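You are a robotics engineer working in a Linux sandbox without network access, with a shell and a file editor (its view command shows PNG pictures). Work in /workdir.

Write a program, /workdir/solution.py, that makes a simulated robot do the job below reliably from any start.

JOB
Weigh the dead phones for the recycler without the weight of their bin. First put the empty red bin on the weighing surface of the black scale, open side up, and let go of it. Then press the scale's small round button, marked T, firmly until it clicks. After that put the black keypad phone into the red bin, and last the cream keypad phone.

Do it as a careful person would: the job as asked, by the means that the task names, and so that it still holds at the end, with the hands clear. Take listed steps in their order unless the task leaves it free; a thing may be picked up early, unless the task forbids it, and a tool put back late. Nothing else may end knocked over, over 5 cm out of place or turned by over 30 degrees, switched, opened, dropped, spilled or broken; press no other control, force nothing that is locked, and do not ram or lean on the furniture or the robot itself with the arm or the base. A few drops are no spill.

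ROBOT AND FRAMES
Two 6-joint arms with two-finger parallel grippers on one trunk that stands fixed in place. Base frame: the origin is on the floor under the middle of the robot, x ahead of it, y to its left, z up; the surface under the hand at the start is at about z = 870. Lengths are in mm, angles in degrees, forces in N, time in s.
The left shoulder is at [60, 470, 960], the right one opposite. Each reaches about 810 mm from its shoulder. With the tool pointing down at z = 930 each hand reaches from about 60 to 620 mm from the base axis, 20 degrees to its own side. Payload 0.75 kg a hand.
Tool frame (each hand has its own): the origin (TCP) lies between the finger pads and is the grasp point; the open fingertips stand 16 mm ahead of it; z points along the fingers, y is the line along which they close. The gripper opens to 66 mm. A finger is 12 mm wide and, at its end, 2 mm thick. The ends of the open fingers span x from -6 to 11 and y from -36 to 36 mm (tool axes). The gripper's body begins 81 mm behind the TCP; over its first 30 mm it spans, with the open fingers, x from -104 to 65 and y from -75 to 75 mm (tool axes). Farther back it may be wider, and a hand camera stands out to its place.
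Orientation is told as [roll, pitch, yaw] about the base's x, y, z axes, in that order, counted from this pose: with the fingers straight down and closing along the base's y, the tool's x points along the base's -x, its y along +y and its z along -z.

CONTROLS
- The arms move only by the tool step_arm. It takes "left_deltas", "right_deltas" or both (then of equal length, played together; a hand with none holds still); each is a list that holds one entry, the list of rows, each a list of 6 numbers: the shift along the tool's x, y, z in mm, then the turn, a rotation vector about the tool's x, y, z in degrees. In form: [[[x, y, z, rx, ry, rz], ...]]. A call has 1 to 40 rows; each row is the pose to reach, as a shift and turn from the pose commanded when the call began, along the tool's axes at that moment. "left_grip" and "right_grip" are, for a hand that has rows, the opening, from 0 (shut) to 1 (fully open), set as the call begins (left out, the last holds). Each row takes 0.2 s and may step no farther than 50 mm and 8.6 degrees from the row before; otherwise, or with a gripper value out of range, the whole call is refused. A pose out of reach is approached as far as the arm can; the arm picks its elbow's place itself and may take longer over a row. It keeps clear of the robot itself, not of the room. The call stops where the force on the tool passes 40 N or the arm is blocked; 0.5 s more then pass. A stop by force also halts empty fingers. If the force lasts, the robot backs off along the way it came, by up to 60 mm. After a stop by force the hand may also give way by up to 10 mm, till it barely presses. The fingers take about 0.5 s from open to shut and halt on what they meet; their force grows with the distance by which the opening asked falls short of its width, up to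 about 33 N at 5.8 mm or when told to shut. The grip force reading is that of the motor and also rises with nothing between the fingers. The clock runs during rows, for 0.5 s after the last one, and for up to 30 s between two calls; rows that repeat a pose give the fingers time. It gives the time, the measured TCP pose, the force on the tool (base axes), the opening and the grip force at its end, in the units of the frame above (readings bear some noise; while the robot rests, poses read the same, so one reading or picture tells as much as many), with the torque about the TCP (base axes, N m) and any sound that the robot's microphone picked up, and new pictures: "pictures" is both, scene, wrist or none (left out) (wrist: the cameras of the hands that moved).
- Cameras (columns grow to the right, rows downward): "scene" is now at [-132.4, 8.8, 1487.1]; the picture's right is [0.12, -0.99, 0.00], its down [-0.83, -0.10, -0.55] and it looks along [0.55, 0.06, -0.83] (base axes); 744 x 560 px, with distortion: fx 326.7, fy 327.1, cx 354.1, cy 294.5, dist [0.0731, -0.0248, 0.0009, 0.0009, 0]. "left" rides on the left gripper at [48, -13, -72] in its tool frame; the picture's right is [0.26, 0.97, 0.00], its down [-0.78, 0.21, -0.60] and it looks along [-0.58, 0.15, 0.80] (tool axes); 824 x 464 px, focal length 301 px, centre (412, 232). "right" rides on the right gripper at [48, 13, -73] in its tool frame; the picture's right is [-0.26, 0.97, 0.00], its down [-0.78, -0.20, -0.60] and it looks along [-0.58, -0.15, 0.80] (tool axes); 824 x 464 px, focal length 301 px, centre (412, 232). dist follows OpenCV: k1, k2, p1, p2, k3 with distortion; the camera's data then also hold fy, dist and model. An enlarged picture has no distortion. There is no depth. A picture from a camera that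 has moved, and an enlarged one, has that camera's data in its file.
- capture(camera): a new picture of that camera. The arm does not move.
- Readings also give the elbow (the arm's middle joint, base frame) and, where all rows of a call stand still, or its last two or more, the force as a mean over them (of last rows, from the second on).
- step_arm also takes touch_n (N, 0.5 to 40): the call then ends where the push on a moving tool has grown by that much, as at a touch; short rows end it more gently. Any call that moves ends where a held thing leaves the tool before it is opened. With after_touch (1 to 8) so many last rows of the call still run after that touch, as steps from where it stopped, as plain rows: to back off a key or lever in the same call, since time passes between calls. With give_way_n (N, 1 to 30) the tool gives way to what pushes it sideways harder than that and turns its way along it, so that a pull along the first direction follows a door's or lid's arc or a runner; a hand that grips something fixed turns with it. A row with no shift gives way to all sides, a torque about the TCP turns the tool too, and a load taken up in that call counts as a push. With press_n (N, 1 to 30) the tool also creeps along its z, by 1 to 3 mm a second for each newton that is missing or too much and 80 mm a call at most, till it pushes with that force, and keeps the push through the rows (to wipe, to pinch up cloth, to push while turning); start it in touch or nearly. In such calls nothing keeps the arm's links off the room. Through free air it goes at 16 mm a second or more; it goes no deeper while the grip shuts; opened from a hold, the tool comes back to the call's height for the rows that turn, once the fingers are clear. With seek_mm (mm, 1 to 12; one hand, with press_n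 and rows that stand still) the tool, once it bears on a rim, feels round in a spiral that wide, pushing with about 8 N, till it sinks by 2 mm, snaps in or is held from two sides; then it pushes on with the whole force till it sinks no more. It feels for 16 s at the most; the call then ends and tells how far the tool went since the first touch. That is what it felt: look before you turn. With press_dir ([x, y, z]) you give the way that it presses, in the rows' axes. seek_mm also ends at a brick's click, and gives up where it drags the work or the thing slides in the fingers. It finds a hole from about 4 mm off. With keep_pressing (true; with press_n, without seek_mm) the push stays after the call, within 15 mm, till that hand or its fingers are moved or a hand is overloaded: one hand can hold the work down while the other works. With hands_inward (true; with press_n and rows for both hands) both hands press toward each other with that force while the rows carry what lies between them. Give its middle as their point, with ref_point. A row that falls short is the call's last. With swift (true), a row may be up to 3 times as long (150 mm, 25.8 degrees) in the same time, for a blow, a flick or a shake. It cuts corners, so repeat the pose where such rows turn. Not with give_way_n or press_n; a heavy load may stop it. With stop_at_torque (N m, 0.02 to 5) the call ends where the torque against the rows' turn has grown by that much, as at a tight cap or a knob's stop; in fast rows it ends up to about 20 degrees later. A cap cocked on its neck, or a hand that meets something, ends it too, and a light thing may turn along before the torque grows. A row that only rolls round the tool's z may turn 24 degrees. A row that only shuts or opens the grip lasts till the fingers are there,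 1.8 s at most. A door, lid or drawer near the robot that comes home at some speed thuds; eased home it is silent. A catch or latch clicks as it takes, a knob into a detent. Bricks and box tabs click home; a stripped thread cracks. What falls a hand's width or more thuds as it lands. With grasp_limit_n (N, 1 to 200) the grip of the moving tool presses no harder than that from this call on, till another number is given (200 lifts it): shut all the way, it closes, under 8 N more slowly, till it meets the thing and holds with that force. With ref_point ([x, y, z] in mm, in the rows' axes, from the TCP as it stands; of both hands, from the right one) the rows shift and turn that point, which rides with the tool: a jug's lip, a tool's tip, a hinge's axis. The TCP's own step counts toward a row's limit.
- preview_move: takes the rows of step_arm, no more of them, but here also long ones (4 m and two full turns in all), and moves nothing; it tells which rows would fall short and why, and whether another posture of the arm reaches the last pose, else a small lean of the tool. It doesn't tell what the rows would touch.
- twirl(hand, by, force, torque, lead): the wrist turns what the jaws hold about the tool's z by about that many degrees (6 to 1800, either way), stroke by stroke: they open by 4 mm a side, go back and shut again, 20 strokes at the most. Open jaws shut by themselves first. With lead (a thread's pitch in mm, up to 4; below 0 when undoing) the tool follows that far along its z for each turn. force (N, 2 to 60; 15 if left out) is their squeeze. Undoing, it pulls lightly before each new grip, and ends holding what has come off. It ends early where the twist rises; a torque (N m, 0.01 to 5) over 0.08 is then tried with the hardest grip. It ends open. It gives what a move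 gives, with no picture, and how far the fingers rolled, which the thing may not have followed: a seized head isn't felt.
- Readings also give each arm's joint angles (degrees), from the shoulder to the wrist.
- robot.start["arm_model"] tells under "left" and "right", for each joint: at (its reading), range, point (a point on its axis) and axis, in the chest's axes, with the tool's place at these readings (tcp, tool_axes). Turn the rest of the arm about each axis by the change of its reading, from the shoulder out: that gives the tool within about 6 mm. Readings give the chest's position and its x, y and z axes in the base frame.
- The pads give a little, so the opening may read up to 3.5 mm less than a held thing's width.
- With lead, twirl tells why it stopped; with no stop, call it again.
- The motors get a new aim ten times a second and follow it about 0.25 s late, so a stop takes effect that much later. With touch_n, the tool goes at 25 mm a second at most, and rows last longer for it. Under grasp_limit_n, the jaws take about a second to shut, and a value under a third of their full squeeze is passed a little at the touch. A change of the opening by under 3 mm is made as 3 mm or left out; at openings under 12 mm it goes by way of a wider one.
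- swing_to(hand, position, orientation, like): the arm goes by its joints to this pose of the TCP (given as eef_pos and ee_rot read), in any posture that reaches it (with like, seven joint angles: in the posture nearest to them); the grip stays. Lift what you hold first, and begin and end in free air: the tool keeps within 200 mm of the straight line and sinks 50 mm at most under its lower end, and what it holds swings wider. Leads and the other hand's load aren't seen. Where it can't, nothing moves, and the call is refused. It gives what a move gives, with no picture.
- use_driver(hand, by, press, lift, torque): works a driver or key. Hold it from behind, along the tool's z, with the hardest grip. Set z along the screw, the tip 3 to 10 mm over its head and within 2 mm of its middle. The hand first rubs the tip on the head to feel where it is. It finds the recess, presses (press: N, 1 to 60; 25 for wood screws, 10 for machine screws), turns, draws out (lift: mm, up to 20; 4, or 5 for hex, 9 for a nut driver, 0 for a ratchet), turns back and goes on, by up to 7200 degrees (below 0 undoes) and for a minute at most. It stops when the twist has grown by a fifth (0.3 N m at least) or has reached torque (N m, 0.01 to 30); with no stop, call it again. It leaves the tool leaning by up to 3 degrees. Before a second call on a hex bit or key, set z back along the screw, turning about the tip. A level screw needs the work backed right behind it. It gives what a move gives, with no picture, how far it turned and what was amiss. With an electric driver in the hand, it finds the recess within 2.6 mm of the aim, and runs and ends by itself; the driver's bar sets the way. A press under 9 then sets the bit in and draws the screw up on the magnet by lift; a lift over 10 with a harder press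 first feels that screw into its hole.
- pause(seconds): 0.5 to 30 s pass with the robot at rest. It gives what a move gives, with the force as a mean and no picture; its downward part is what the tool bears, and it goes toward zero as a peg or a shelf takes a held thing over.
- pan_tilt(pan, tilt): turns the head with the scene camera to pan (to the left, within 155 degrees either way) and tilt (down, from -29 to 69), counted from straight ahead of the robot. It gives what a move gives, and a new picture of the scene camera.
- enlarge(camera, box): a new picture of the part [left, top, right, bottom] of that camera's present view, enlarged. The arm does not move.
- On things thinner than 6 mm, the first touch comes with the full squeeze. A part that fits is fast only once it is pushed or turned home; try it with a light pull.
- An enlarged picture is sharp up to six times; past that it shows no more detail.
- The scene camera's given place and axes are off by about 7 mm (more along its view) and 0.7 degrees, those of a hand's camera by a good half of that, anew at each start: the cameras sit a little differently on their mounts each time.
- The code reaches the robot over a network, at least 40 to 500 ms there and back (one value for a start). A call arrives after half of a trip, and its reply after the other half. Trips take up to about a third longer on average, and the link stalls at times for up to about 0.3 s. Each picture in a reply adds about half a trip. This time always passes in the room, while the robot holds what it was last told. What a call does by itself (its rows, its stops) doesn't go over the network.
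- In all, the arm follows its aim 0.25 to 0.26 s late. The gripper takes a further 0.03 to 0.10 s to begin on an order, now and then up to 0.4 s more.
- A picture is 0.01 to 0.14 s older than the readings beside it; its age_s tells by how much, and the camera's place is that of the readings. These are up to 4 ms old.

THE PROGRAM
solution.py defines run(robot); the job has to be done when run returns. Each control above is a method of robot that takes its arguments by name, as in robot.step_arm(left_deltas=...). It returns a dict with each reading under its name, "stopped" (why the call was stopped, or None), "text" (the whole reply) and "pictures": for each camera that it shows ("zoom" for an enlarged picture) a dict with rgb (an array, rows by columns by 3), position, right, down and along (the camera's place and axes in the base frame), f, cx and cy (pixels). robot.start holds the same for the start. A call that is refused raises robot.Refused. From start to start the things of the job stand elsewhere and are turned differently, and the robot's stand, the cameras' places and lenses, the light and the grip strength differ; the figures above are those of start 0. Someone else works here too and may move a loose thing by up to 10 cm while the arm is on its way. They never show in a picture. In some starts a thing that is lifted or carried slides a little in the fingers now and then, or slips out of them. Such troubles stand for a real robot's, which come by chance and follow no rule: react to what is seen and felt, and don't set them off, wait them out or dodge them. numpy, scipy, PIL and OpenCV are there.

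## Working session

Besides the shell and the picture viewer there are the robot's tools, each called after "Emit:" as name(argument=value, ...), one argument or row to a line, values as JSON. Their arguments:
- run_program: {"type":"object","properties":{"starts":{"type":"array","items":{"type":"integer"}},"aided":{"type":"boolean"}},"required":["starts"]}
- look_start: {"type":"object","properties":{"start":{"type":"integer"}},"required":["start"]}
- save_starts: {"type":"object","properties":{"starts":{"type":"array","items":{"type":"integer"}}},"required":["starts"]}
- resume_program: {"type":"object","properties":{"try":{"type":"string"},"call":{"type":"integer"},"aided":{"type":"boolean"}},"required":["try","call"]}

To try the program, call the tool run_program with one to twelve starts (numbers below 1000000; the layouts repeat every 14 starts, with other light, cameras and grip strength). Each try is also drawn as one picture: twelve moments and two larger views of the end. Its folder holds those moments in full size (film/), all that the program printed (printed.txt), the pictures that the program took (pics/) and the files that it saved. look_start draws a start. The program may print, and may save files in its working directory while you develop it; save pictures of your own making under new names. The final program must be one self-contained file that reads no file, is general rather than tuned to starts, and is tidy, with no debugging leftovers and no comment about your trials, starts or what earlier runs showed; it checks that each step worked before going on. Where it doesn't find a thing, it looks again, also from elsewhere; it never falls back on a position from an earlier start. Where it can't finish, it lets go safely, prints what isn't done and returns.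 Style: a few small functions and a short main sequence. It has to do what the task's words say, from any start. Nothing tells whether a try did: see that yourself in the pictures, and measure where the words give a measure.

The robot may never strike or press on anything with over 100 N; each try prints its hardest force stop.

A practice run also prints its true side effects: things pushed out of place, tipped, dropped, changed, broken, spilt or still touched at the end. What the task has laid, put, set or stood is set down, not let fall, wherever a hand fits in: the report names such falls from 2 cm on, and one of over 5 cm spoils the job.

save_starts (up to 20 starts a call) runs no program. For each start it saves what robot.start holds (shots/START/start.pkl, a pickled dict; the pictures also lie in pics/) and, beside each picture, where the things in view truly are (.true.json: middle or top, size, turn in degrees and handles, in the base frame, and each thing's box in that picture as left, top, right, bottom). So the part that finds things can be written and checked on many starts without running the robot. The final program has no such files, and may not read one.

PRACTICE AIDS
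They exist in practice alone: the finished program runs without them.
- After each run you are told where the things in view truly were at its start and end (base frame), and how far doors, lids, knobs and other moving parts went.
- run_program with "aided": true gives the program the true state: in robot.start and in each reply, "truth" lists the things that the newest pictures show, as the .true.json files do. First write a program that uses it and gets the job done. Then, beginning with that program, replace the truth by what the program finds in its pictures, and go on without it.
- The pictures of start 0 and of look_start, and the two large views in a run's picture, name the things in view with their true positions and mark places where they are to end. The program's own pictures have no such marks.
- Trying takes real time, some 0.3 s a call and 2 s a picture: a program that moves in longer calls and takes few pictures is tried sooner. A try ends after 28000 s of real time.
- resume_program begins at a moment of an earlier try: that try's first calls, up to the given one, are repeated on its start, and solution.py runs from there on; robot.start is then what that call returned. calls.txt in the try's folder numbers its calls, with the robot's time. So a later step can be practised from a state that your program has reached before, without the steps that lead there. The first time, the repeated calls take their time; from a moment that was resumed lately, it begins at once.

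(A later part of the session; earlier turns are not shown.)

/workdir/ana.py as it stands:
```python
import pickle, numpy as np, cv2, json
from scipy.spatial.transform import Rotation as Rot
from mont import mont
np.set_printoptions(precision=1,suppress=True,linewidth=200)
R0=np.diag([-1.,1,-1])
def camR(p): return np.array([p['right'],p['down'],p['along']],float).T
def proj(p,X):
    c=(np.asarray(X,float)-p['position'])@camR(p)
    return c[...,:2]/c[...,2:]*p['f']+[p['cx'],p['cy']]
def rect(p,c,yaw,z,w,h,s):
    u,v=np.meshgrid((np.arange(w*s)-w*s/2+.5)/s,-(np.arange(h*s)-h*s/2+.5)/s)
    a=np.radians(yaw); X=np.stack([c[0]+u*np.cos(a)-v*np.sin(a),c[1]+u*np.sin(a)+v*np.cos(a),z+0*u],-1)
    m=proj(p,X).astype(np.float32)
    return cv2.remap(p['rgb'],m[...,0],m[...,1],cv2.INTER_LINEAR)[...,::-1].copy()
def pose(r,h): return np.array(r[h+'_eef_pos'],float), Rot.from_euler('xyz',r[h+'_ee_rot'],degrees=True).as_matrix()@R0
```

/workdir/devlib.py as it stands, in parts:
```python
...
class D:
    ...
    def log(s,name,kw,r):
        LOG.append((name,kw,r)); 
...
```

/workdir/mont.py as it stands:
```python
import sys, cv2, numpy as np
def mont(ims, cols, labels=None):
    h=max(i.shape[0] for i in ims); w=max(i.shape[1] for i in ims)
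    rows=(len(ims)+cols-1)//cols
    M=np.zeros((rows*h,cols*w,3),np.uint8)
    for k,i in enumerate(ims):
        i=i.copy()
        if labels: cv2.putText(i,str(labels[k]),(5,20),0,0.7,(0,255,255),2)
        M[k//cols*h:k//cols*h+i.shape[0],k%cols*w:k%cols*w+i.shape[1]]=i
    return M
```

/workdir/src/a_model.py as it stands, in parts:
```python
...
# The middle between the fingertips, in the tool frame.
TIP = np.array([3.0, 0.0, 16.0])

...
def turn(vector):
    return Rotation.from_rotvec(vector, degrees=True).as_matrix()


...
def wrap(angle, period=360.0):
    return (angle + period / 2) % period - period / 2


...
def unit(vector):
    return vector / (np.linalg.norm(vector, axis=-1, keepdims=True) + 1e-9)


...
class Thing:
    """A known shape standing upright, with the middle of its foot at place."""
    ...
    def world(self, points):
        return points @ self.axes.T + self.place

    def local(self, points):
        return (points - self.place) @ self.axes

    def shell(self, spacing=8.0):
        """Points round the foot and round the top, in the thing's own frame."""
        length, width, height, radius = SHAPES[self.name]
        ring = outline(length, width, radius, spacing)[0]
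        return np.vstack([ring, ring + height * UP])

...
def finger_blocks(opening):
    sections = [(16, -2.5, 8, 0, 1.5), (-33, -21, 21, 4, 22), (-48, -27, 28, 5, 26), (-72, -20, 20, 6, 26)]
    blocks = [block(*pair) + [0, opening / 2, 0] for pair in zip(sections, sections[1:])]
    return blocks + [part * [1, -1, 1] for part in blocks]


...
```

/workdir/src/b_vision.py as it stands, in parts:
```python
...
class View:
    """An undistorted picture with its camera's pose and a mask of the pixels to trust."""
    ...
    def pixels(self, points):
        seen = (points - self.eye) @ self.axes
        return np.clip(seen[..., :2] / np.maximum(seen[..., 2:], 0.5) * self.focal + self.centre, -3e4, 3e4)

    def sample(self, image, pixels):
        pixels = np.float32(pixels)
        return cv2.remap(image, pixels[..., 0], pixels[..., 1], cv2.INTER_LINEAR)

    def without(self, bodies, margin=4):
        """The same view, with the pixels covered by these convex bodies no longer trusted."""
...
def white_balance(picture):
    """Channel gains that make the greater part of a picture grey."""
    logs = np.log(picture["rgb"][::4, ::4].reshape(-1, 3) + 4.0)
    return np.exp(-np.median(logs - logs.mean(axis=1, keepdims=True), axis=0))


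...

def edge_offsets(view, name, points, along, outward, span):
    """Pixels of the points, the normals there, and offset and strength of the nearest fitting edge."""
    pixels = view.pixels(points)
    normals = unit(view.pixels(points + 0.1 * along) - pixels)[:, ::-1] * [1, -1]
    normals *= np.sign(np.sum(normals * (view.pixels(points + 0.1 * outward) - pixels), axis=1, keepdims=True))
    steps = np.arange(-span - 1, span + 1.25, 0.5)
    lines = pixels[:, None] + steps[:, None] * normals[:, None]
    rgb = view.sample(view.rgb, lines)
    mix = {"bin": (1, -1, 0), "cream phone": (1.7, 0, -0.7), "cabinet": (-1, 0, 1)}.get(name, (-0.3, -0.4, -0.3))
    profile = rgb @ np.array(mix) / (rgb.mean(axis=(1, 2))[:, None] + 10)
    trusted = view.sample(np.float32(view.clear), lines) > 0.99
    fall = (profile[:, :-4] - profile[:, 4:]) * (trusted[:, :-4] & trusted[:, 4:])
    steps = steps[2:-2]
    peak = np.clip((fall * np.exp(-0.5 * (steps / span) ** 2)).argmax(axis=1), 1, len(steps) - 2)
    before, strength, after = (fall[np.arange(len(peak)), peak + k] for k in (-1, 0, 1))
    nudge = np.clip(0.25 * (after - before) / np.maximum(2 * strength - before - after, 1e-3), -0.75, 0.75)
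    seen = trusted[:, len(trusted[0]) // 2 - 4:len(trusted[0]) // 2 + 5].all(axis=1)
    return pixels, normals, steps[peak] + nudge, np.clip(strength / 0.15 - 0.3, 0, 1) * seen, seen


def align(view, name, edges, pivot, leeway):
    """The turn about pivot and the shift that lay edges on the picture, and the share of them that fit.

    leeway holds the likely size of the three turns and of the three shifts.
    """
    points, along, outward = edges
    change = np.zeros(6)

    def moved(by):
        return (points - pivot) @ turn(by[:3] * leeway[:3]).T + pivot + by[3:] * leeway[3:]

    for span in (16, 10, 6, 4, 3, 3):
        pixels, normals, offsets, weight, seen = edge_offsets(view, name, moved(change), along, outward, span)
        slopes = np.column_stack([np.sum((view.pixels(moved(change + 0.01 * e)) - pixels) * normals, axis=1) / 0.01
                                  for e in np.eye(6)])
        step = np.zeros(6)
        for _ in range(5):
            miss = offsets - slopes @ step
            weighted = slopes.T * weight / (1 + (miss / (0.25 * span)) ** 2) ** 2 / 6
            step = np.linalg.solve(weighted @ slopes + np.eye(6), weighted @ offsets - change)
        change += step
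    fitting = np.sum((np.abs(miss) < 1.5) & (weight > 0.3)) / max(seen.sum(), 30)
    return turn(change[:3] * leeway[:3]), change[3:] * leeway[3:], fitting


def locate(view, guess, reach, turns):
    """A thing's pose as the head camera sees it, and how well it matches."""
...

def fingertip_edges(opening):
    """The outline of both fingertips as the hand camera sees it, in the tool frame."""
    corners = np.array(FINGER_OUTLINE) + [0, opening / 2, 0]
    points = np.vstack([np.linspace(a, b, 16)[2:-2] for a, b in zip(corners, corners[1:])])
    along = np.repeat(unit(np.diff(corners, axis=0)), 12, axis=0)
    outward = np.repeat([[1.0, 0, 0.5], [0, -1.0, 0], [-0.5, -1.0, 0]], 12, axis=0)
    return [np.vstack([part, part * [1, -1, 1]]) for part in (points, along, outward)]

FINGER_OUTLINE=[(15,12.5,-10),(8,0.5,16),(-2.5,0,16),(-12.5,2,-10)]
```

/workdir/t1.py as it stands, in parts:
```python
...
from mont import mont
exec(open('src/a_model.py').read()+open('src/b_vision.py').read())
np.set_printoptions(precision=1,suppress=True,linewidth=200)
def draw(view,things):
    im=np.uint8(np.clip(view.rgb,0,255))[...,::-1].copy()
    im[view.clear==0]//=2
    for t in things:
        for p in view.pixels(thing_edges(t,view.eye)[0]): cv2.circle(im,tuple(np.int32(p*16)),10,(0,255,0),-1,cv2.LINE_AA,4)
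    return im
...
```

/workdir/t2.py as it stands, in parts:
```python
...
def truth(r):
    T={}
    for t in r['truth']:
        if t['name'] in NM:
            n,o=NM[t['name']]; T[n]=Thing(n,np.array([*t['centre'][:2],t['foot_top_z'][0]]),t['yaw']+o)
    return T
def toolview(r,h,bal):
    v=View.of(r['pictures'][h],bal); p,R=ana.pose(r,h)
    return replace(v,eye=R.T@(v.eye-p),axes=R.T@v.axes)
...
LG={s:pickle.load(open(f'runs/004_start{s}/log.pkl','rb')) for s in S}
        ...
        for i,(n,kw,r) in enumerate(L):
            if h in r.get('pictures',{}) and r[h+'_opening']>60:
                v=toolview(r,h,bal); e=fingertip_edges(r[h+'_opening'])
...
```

View /workdir/v/a.jpg

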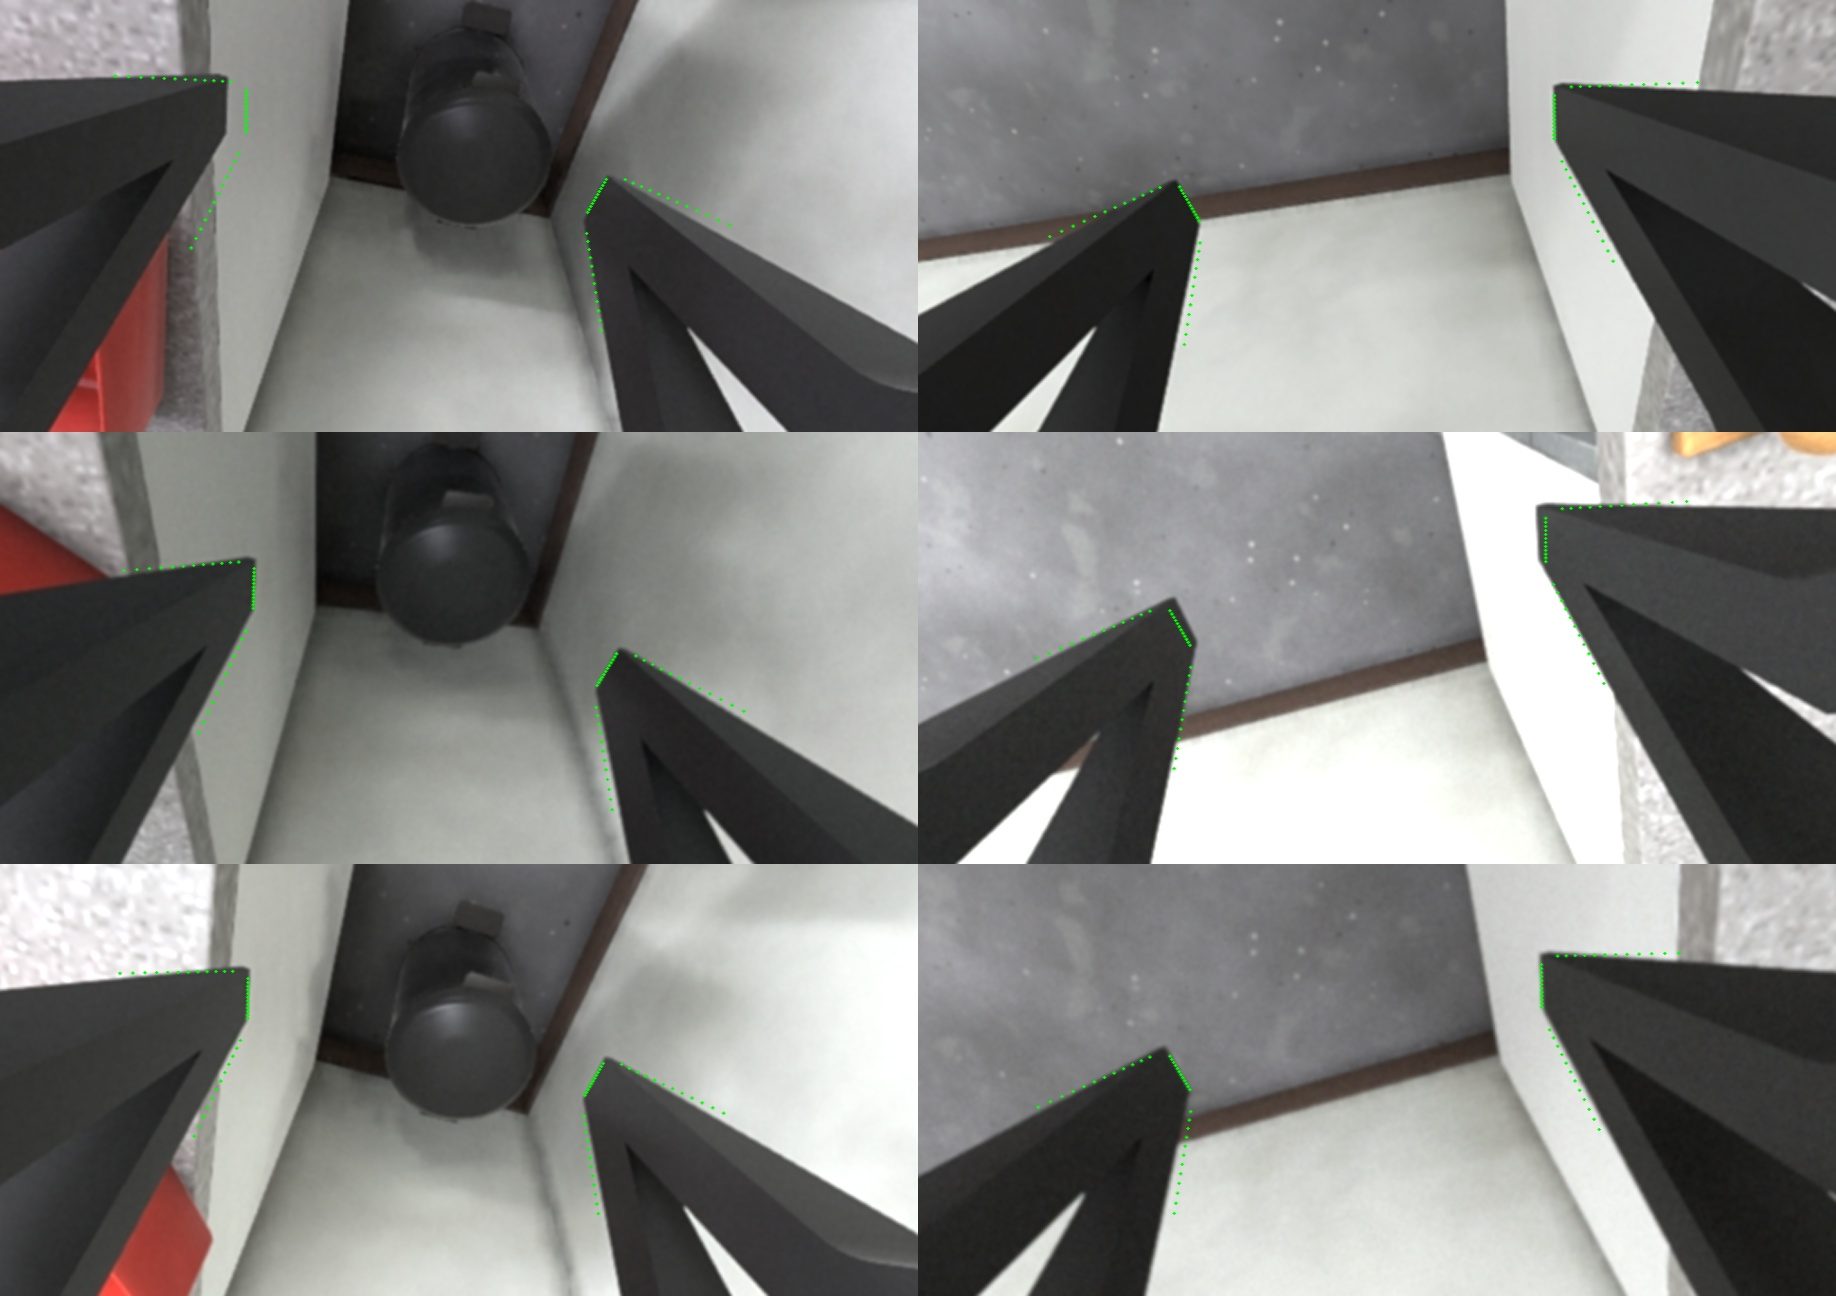

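```bash
cd /workdir && cat > t3.py <<'EOF'
from t2 import *
import t1
V=[]
for s in S:
    L=LG[s]
    for i,h in [(1,'left'),(2,'right')]:
        r=L[i][2]; V.append((toolview(r,h,white_balance(L[0][2]['pictures'][h])),r[h+'_opening']))
def edges(o,op):
    t1.FINGER_OUTLINE=[(o[0],o[1],-10),(o[2],o[3],16),(o[4],o[5],16),(o[6],o[7],-10)]
    return t1.fingertip_edges(op)
o0=np.array([14,14,8.5,.5,-3,0,-12,3.5])
o=o0.copy()
lee=np.array([.4,.4,.4,3,3,3])
X=np.zeros((len(V),6))
def mv(e,x): return (e-TIP)@turn(x[:3]*lee[:3]).T+TIP+x[3:]*lee[3:]
# coarse init by grid search on gradient
for k,(v,op) in enumerate(V):
    e=edges(o,op); g=np.log(v.rgb.mean(2)+15).astype(np.float32)
    px=v.pixels(e[0]); n=unit(v.pixels(e[0]+.1*e[1])-px)[:,::-1]*[1,-1]; n*=np.sign(np.sum(n*(v.pixels(e[0]+.1*e[2])-px),1,keepdims=True))
    G=np.stack(np.meshgrid(*[np.arange(-8,8.1,.8)]*3),-1).reshape(-1,1,3)
    P=v.pixels(e[0]+G)
    sc=np.clip(v.sample(g,P+3*n)-v.sample(g,P-3*n),-.1,.4).mean(1)
    X[k,3:]=G[sc.argmax(),0]/3; print(k,G[sc.argmax(),0],sc.max().round(2))
for span in (6,6,4,3,3):
    obs=[]
    for k,(v,op) in enumerate(V):
        e=edges(o,op); px,n,off,w,seen=edge_offsets(v,'f',mv(e[0],X[k]),e[1],e[2],span); obs.append((px+n*off[:,None],n,w))
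    def f(z):
        oo=z[:8]; XX=z[8:].reshape(-1,6); R=[]
        for k,(v,op) in enumerate(V):
            p,n,w=obs[k]; R.append(np.sum((v.pixels(mv(edges(oo,op)[0],XX[k]))-p)*n,1)*np.sqrt(w)/2)
        return np.r_[np.concatenate(R),XX.ravel(),(oo-o0)/3]
    s=least_squares(f,np.r_[o,X.ravel()],loss='soft_l1',f_scale=.5,max_nfev=12); o=s.x[:8]; X=s.x[8:].reshape(-1,6)
    print(span,np.round(o,2),np.median(np.abs(s.fun[:72*14]))*2)
print(X*lee); print((X*lee).mean(0),(X*lee).std(0))
ims=[]
for k,(v,op) in enumerate(V[:6]):
    im=np.uint8(np.clip(v.rgb*1.5,0,255))[...,::-1]; im=cv2.resize(im[90:330,170:680],None,fx=1.8,fy=1.8,interpolation=cv2.INTER_CUBIC)
    for p in v.pixels(mv(edges(o,op)[0],X[k])): cv2.circle(im,tuple(np.int32(((p-[170,90]+.5)*1.8-.5)*16)),16,(0,255,0),-1,cv2.LINE_AA,4)
    ims.append(im)
cv2.imwrite('v/a.jpg',mont(ims[:4],2))
EOF
python t3.py
```

```text
0 [ 3.2 -4.8 -0.8] 0.39
1 [ 3.2  2.4 -2.4] 0.38
2 [-3.2  0.8 -2.4] 0.4
3 [5.6 1.6 3.2] 0.4
4 [-1.6 -1.6  2.4] 0.4
5 [ 3.2 -0.  -2.4] 0.4
6 [ 1.6 -1.6  0.8] 0.33
7 [-0.8 -0.8  2.4] 0.35
8 [ 8.   3.2 -0. ] 0.3
9 [0.8 0.8 1.6] 0.4
10 [ 2.4 -3.2 -0. ] 0.4
11 [ 0.8 -0.  -2.4] 0.39
12 [ 1.6 -0.   0.8] 0.4
13 [ 1.6 -2.4 -1.6] 0.39
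6 [14.5 13.5  9.8  0.3 -0.9  0.3 -9.1  2.3] 0.11978404884710632
6 [14.6 13.2  9.8  0.3 -0.6  0.2 -9.1  2.4] 0.10886909106615396
4 [14.6 13.1  9.8  0.3 -0.7  0.2 -9.1  2.4] 0.10754382557620787
3 [14.6 13.2  9.8  0.3 -0.6  0.2 -9.1  2.4] 0.10006827525777753
3 [14.6 13.1  9.8  0.3 -0.7  0.2 -9.1  2.4] 0.10386478219620328
[[-0.1  0.1  0.5  2.1 -4.6 -0.2]
 [-0.  -0.  -0.1  2.2  2.6 -1.4]
 [-0.1  0.   0.2 -4.3  1.1 -1.4]
 [ 0.1 -0.1 -0.1  4.1  1.5  5. ]
 [-0.1  0.   0.3 -2.3 -1.5  2.7]
 [-0.1  0.   0.1  1.8  0.2 -1.3]
 [-0.   0.   0.   0.2 -2.1  3.9]
 [ 0.1  0.1 -0.3 -1.3 -0.7  1.1]
 [-0.2 -0.   0.3  7.8  2.9 -1.2]
 [ 0.  -0.  -0.  -0.6  0.9  3.3]
 [-0.1 -0.   0.3  0.8 -3.   1.4]
 [-0.   0.  -0.   0.  -0.2 -1.9]
 [-0.1  0.   0.3  0.2  0.4  2.2]
 [-0.2 -0.1  0.5  1.  -1.9 -2.4]]
[-0.1 -0.   0.1  0.8 -0.3  0.7] [0.1 0.  0.2 2.8 2.1 2.3]
```

```bash
cd /workdir && python - <<'EOF'
s=open('src/b_vision.py').read()
i=s.index('def fingertip_edges')
s=s[:i]+'''def fingertip_edges(opening):
    """The outline of both fingertips as the hand camera sees it, in the tool frame."""
    corners = np.array([(14.6, 13.1, -10), (9.8, 0.3, 16), (-0.7, 0.2, 16), (-9.1, 2.4, -10)]) + [0, opening / 2, 0]
    points = np.vstack([np.linspace(a, b, 16)[2:-2] for a, b in zip(corners, corners[1:])])
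    along = np.repeat(unit(np.diff(corners, axis=0)), 12, axis=0)
    outward = np.repeat([[1.0, 0, 0.5], [0, -1.0, 0], [-0.5, -1.0, 0]], 12, axis=0)
    return [np.vstack([part, part * [1, -1, 1]]) for part in (points, along, outward)]


def mounting(view, opening):
    """The hand camera's place and axes in the tool frame, as its own fingertips show them."""
    points, along, outward = fingertip_edges(opening)
    normals = edge_normals(view, points, along, outward)
    shifts = np.stack(np.meshgrid(*[np.arange(-10, 10.1, 0.8)] * 3), -1).reshape(-1, 1, 3)
    pixels, grey = view.pixels(points + shifts), np.log(view.rgb.mean(axis=2) + 15)
    rise = view.sample(grey, pixels + 2 * normals) - view.sample(grey, pixels - 2 * normals)
    rough = shifts[np.clip(rise, -0.1, 0.5).mean(axis=1).argmax(), 0]
    view = replace(view, eye=view.eye - rough)
    rotation, shift, fitting = align(view, "fingers", (points, along, outward), TIP, [0.3] * 3 + [2] * 3, (4, 3, 3))
    return rotation.T @ (view.eye - TIP - shift) + TIP, rotation.T @ view.axes, fitting
'''
s=s.replace('''def edge_offsets(view, name, points, along, outward, span):
    """Pixels of the points, the normals there, and offset and strength of the nearest fitting edge."""
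    pixels = view.pixels(points)
    normals = unit(view.pixels(points + 0.1 * along) - pixels)[:, ::-1] * [1, -1]
    normals *= np.sign(np.sum(normals * (view.pixels(points + 0.1 * outward) - pixels), axis=1, keepdims=True))
''','''def edge_normals(view, points, along, outward):
    pixels = view.pixels(points)
    normals = unit(view.pixels(points + 0.1 * along) - pixels)[:, ::-1] * [1, -1]
    return normals * np.sign(np.sum(normals * (view.pixels(points + 0.1 * outward) - pixels), axis=1, keepdims=True))


def edge_offsets(view, name, points, along, outward, span):
    """Pixels of the points, the normals there, and offset and strength of the nearest fitting edge."""
    pixels, normals = view.pixels(points), edge_normals(view, points, along, outward)
''')
s=s.replace('def align(view, name, edges, pivot, leeway):','def align(view, name, edges, pivot, leeway, spans=(16, 10, 6, 4, 3, 3)):').replace('for span in (16, 10, 6, 4, 3, 3):','for span in spans:')
s=s.replace('''    change = np.zeros(6)

    def moved''','''    change, leeway = np.zeros(6), np.array(leeway, float)

    def moved''')
open('src/b_vision.py','w').write(s)
s=open('src/a_model.py').read()
s=s.replace('TIP = np.array([3.0, 0.0, 16.0])','TIP = np.array([4.5, 0.0, 16.0])').replace('(16, -2.5, 8, 0, 1.5)','(16, -1, 10, 0, 1.5)')
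open('src/a_model.py','w').write(s)
EOF
cat > t4.py <<'EOF'
from t2 import *
for s in S:
    L=LG[s]
    for h in ['left','right']:
        bal=white_balance(L[0][2]['pictures'][h]); o=[]
        for i,(n,kw,r) in enumerate(L):
            if h in r.get('pictures',{}) and r[h+'_opening']>60:
                v=toolview(r,h,bal); t0=time.time(); e,A,q=mounting(v,r[h+'_opening'])
                o.append(f'{e-v.eye} {q:.2f}')
        print(s,h,' '.join(o))
print(time.time()-t0)
ims=[]
for s in S:
    L=LG[s]; ims.append(cv2.resize(L[4][2]['pictures']['zoom']['rgb'][...,::-1],None,fx=.8,fy=.8,interpolation=cv2.INTER_AREA)); print(ims[-1].shape)
cv2.imwrite('v/a.jpg',mont(ims[:6],3,S))
EOF
python t4.py | cut -c1-200
```

```text
15 left [-2.1  4.8  0.6] 0.83 [-2.1  4.8  0.4] 0.96 [-6.8  2.6 10.1] 0.47 [-3.9  8.9  6.6] 0.31 [-6.5  2.1  9.6] 0.50
15 right [-1.2 -2.1 -0.2] 0.58 [-2.3 -2.6  1.5] 0.99 [-4.9 -5.6  8.4] 0.44 [-1.9 -2.1  1.3] 0.92 [-2.1 -2.8  1.2] 0.94
16 left [ 3.7 -0.2  2.9] 0.67 [ 4.2 -1.   1.5] 1.00 [ 3.9 -0.7  1.6] 0.99 [ 4.2 -0.6  1.7] 1.00 [ 3.9 -0.7  1.9] 0.83
16 right [-4.  -1.7 -4.6] 0.75 [-4.2 -1.6 -4.9] 1.00 [-7.1 -4.6  2.6] 0.47 [-3.9 -1.4 -5.2] 0.97 [-3.8 -1.6 -4.9] 1.00 [-3.8 -1.6 -4.8] 1.00 [-3.9 -1.6 -4.9] 1.00
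18 left [0.1 4.6 6. ] 0.49 [ 2.2  1.6 -2.6] 1.00 [ 2.3  1.9 -3. ] 1.00 [ 2.5  1.7 -2.7] 1.00 [ 2.8  1.8 -3. ] 0.67
18 right [-2.  -0.4  1. ] 0.69 [-1.8 -0.2  1.5] 1.00 [-4.7 -3.5  8. ] 0.47 [-2.1 -0.5  0.7] 0.68 [-1.4 -0.1  1.2] 0.96 [-1.8 -0.2  1.1] 1.00 [-1.9 -0.4  0.9] 0.82
19 left [-0.1  2.3 -3.7] 0.81 [-0.2  2.2 -3.7] 0.82 [-0.3  2.6 -3.7] 0.90 [-0.3  2.2 -3.7] 0.82 [-4.7  0.5  7.5] 0.47
19 right [ 1.2  0.8 -0.9] 0.85 [ 1.3  0.6 -1. ] 0.92 [-1.2 -1.9  4.7] 0.61 [ 1.1  0.8 -0.8] 1.00 [ 1.   1.2 -0.7] 1.00 [-1.1 -2.   7.4] 0.49 [ 1.6  0.7 -0.5] 0.88
21 left [-7.7 -3.   1.9] 0.76 [-7.9 -2.8  1.4] 1.00 [-8.3 -2.9  1.4] 0.79 [-8.  -2.9  1.6] 0.89 [-7.6 -2.8  0.9] 0.71
21 right [ 0.8 -0.8 -3.4] 1.00 [ 0.5 -0.9 -3.2] 1.00 [-1.8 -3.8  2.5] 0.65 [ 0.7 -1.1 -3.6] 0.67 [ 1.1 -0.5 -3.6] 0.92 [ 0.9 -0.7 -3.6] 1.00 [ 0.9 -0.7 -3.5] 1.00
22 left [-0.9  3.1 -1.4] 1.00 [-0.9  3.  -1.3] 1.00 [-1.1  3.1 -1.5] 0.90 [-1.5  3.1 -1.5] 0.99 [-1.1  3.4 -1.3] 0.67
22 right [-2.5 -2.7  7.8] 0.57 [-0.   0.2  2. ] 0.99 [-2.8 -2.6  8.7] 0.47 [0.1 0.5 2.4] 0.93 [-0.2  0.1  2.1] 1.00 [-0.   0.3  2.1] 1.00 [0.  0.7 2.2] 1.00
23 left [-0.4 -0.4 -2.3] 0.81 [-0.3 -0.4 -2.2] 1.00 [-0.4 -0.5 -2.3] 0.62 [-0.2 -0.6 -2.2] 0.81 [-1.2 -0.8 -0.8] 0.51
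23 right [-3.4 -0.9  7.2] 0.49 [-1.1  2.   3. ] 0.94 [-3.6 -0.6  8.4] 0.44 [-0.9  2.   3. ] 0.97 [-0.7  2.1  2.6] 1.00 [-1.   1.7  3.1] 0.90 [-0.9  1.8  2.5] 0.97
0.1292424201965332
(451, 595, 3)
(451, 595, 3)
(451, 595, 3)
(451, 595, 3)
(451, 595, 3)
(451, 595, 3)
(451, 595, 3)
```

View /workdir/v/a.jpg

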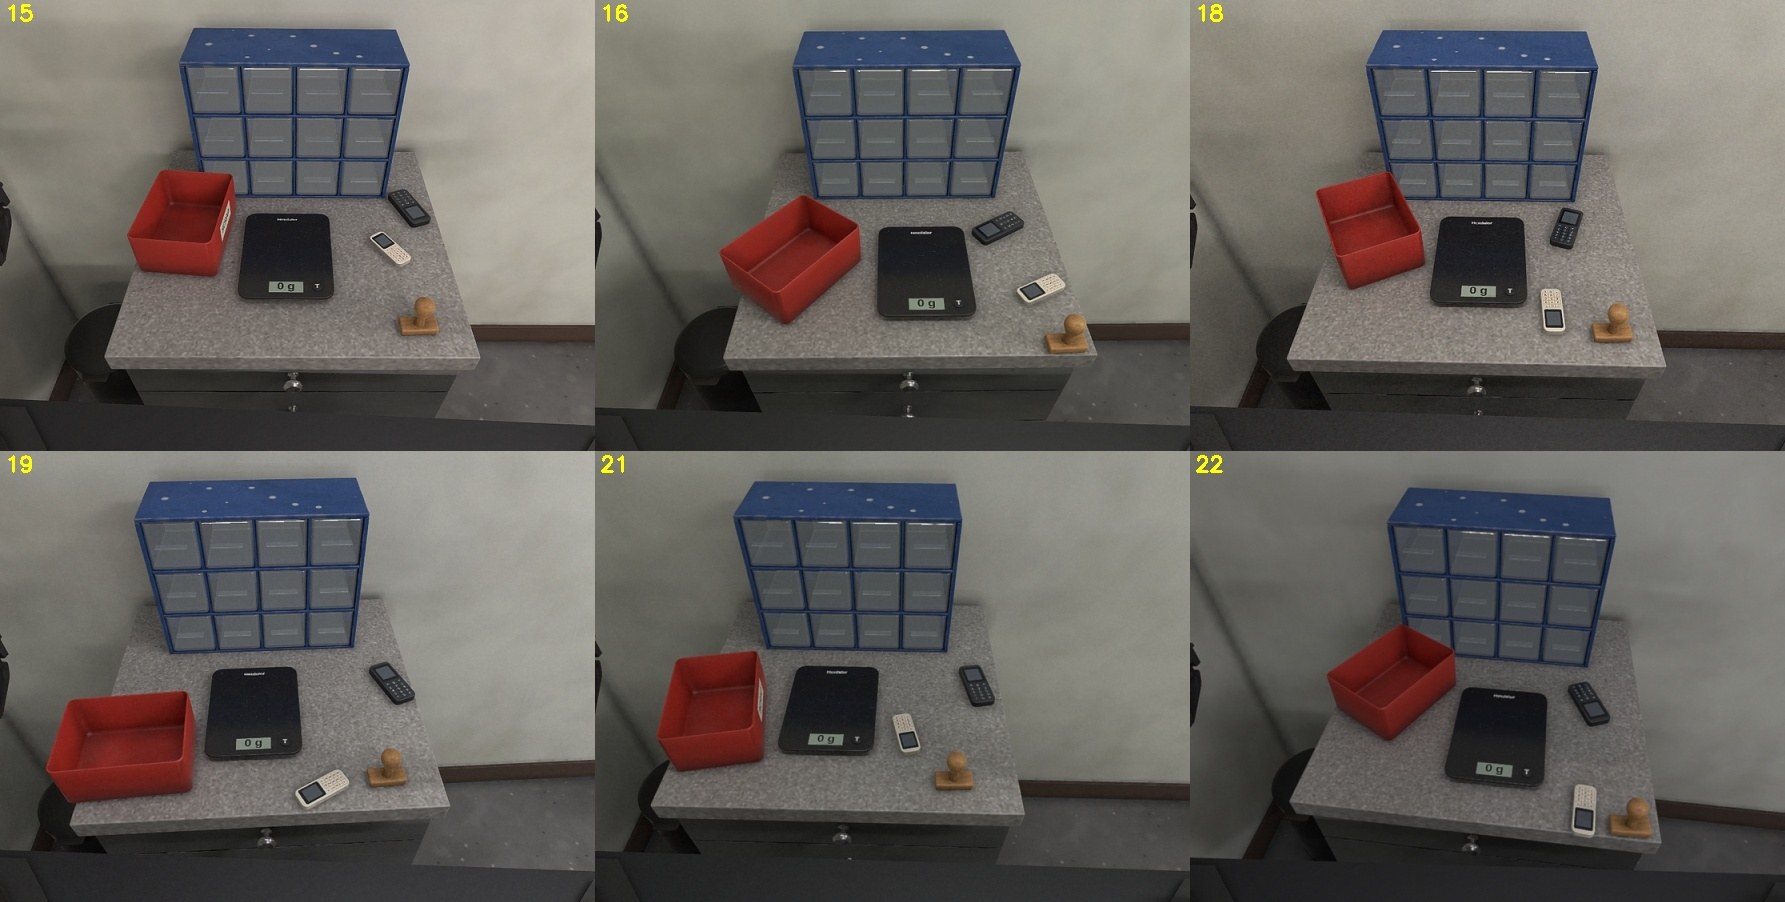

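```bash
cd /workdir && cat > t5.py <<'EOF'
from t2 import *
ims=[]
for s in S:
    L=LG[s]; r=L[4][2]; TT=truth(r)
    v=View.of(r['pictures']['zoom'],white_balance(L[0][2]['pictures']['scene']))
    T=[]; o=[]
    for n,g,tu in [('bin',(450,200),range(0,180,10)),('cabinet',(720,50),range(-20,21,5)),('scale',(450,0),range(-40,41,8)),('stamp',(400,-100),(0,)),('black phone',(450,-50),range(0,180,10)),('cream phone',(450,-50),range(0,360,10))]:
        t0=time.time()
        vv=v.without([t.world(t.shell()) for t in T],2) if 'phone' in n else v
        t,sc=locate(vv,Thing(n,np.array([*g,870.])),300,tu); T.append(t)
        if n in TT: o.append(f'{n} {(t.place-TT[n].place)[:2]} {wrap(t.yaw-TT[n].yaw,180):.1f} s{sc:.2f}')
        else:
            hs=np.array([x['handles'][0] for x in r['truth'] if 'cabinet drawer' in x['name']]); l=t.local(hs)
            o.append(f'cab x{l[:,0].mean():.0f} y{(l[:,1].min()+l[:,1].max())/2:.0f} s{sc:.2f}')
    print(s,' | '.join(o))
    ims.append(draw(v,T)[130:480,40:700])
cv2.imwrite('v/a.jpg',mont([cv2.resize(i,None,fx=1.4,fy=1.4) for i in ims[:6]],2))
print([t['name'] for t in r['truth']])
EOF
time python t5.py
```

```text
Traceback (most recent call last):
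  File "/workdir/t5.py", line 13, in <module>
    hs=np.array([x['handles'][0] for x in r['truth'] if 'cabinet drawer' in x['name']]); l=t.local(hs)
                                                                                           ~~~~~~~^^^^
  File "<string>", line 100, in local
ValueError: operands could not be broadcast together with shapes (0,) (3,) 

real	0m2.320s
user	0m2.206s
sys	0m0.264s
```

View /workdir/v/a.jpg

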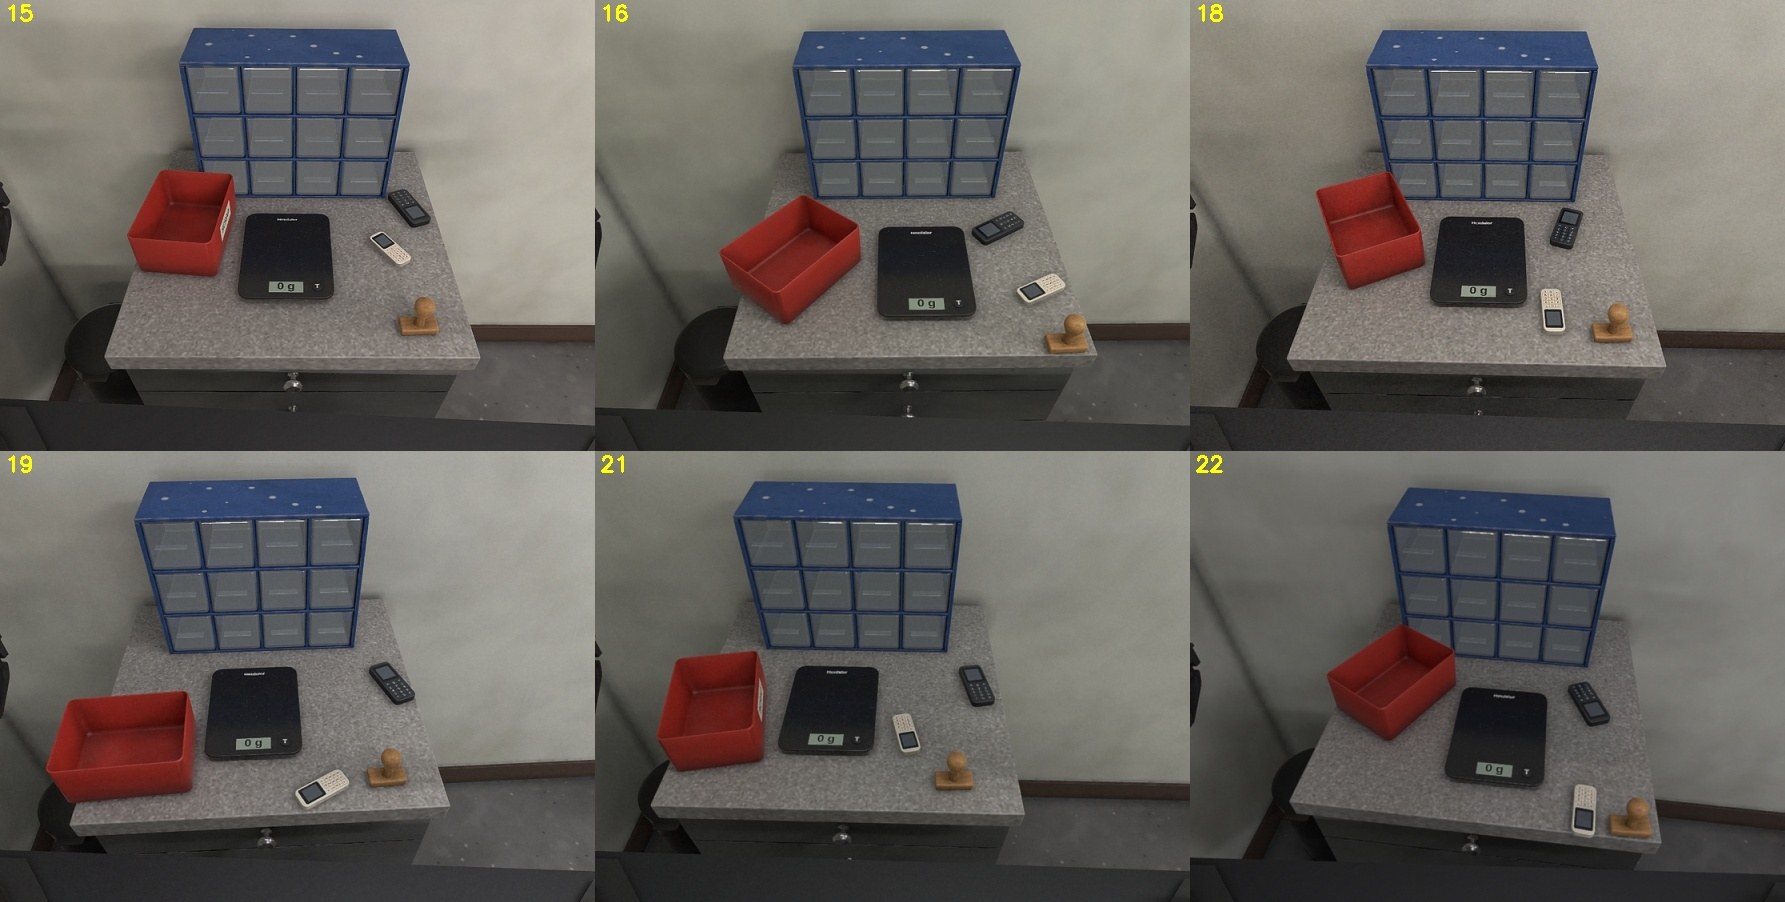

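```bash
cd /workdir && sed -i "s/for x in r\['truth'\] if 'cabinet drawer'/for x in L[0][2]['truth'] if 'cabinet drawer'/; s/TT=truth(r)/TT={**truth(L[0][2]),**truth(r)}/" t5.py && sed -i "s/; l=t.local(hs)/.reshape(-1,3); l=t.local(hs) if len(hs) else np.zeros((1,3))/" t5.py && time python t5.py
```

```text
15 bin [ 6.7 -4.1] -0.6 s0.82 | cab x0 y0 s0.68 | scale [-0.4 -2.3] -1.0 s0.83 | stamp [-17.5   5.5] -5.0 s0.54 | black phone [-5.6 -2.9] -1.0 s0.70 | cream phone [-4.2 -2.1] -1.3 s0.80
16 bin [-6.2 -2. ] -0.2 s0.80 | cab x-72 y48 s0.70 | scale [-9.2 -0.4] 1.0 s0.81 | stamp [-17.5   8. ] -7.0 s0.54 | black phone [-12.1   1.9] -0.4 s0.74 | cream phone [-9.7  0.2] -0.7 s0.80
18 bin [-6.1  0.1] 0.1 s0.83 | cab x-77 y-3 s0.70 | scale [-8.4 -0.3] -0.3 s0.82 | stamp [-21.5   6.5] -3.0 s0.55 | black phone [-9.5  0.6] 0.1 s0.76 | cream phone [-8.1 -0.3] 0.6 s0.80
19 bin [6.  0.2] 0.4 s0.84 | cab x-94 y41 s0.70 | scale [3.2 1.5] 0.2 s0.84 | stamp [-12.5   7.5] -13.0 s0.54 | black phone [2.9 1.9] 0.2 s0.74 | cream phone [1.7 2.2] -0.0 s0.81
21 bin [1.9 3. ] 0.4 s0.79 | cab x-79 y91 s0.69 | scale [-3.1  4.5] -0.1 s0.80 | stamp [-16.5  11.5] -5.0 s0.55 | black phone [-9.6 10.6] 0.3 s0.76 | cream phone [-3.3  8.1] 0.4 s0.79
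22 bin [-20.3   1.9] -6.5 s0.75 | cab x-33 y-106 s0.67 | scale [-11.8   5.9] -1.0 s0.76 | stamp [-21.5  22.5] 6.0 s0.54 | black phone [-16.  16.] -1.8 s0.74 | cream phone [-9.8 12. ] -0.0 s0.72
23 bin [14.8 12.5] -0.2 s0.87 | cab x-107 y-20 s0.62 | scale [11.7  6.3] -0.5 s0.86 | stamp [-4. 14.] 3.0 s0.54 | black phone [15.2  2.8] -0.8 s0.76 | cream phone [12.6  2.9] -0.2 s0.81
['scrap bin', 'parts scale pan', 'parts scale tare button', 'black keypad phone', 'cream keypad phone', 'rubber stamp']
real	1m10.257s
user	1m10.113s
sys	0m0.368s
```

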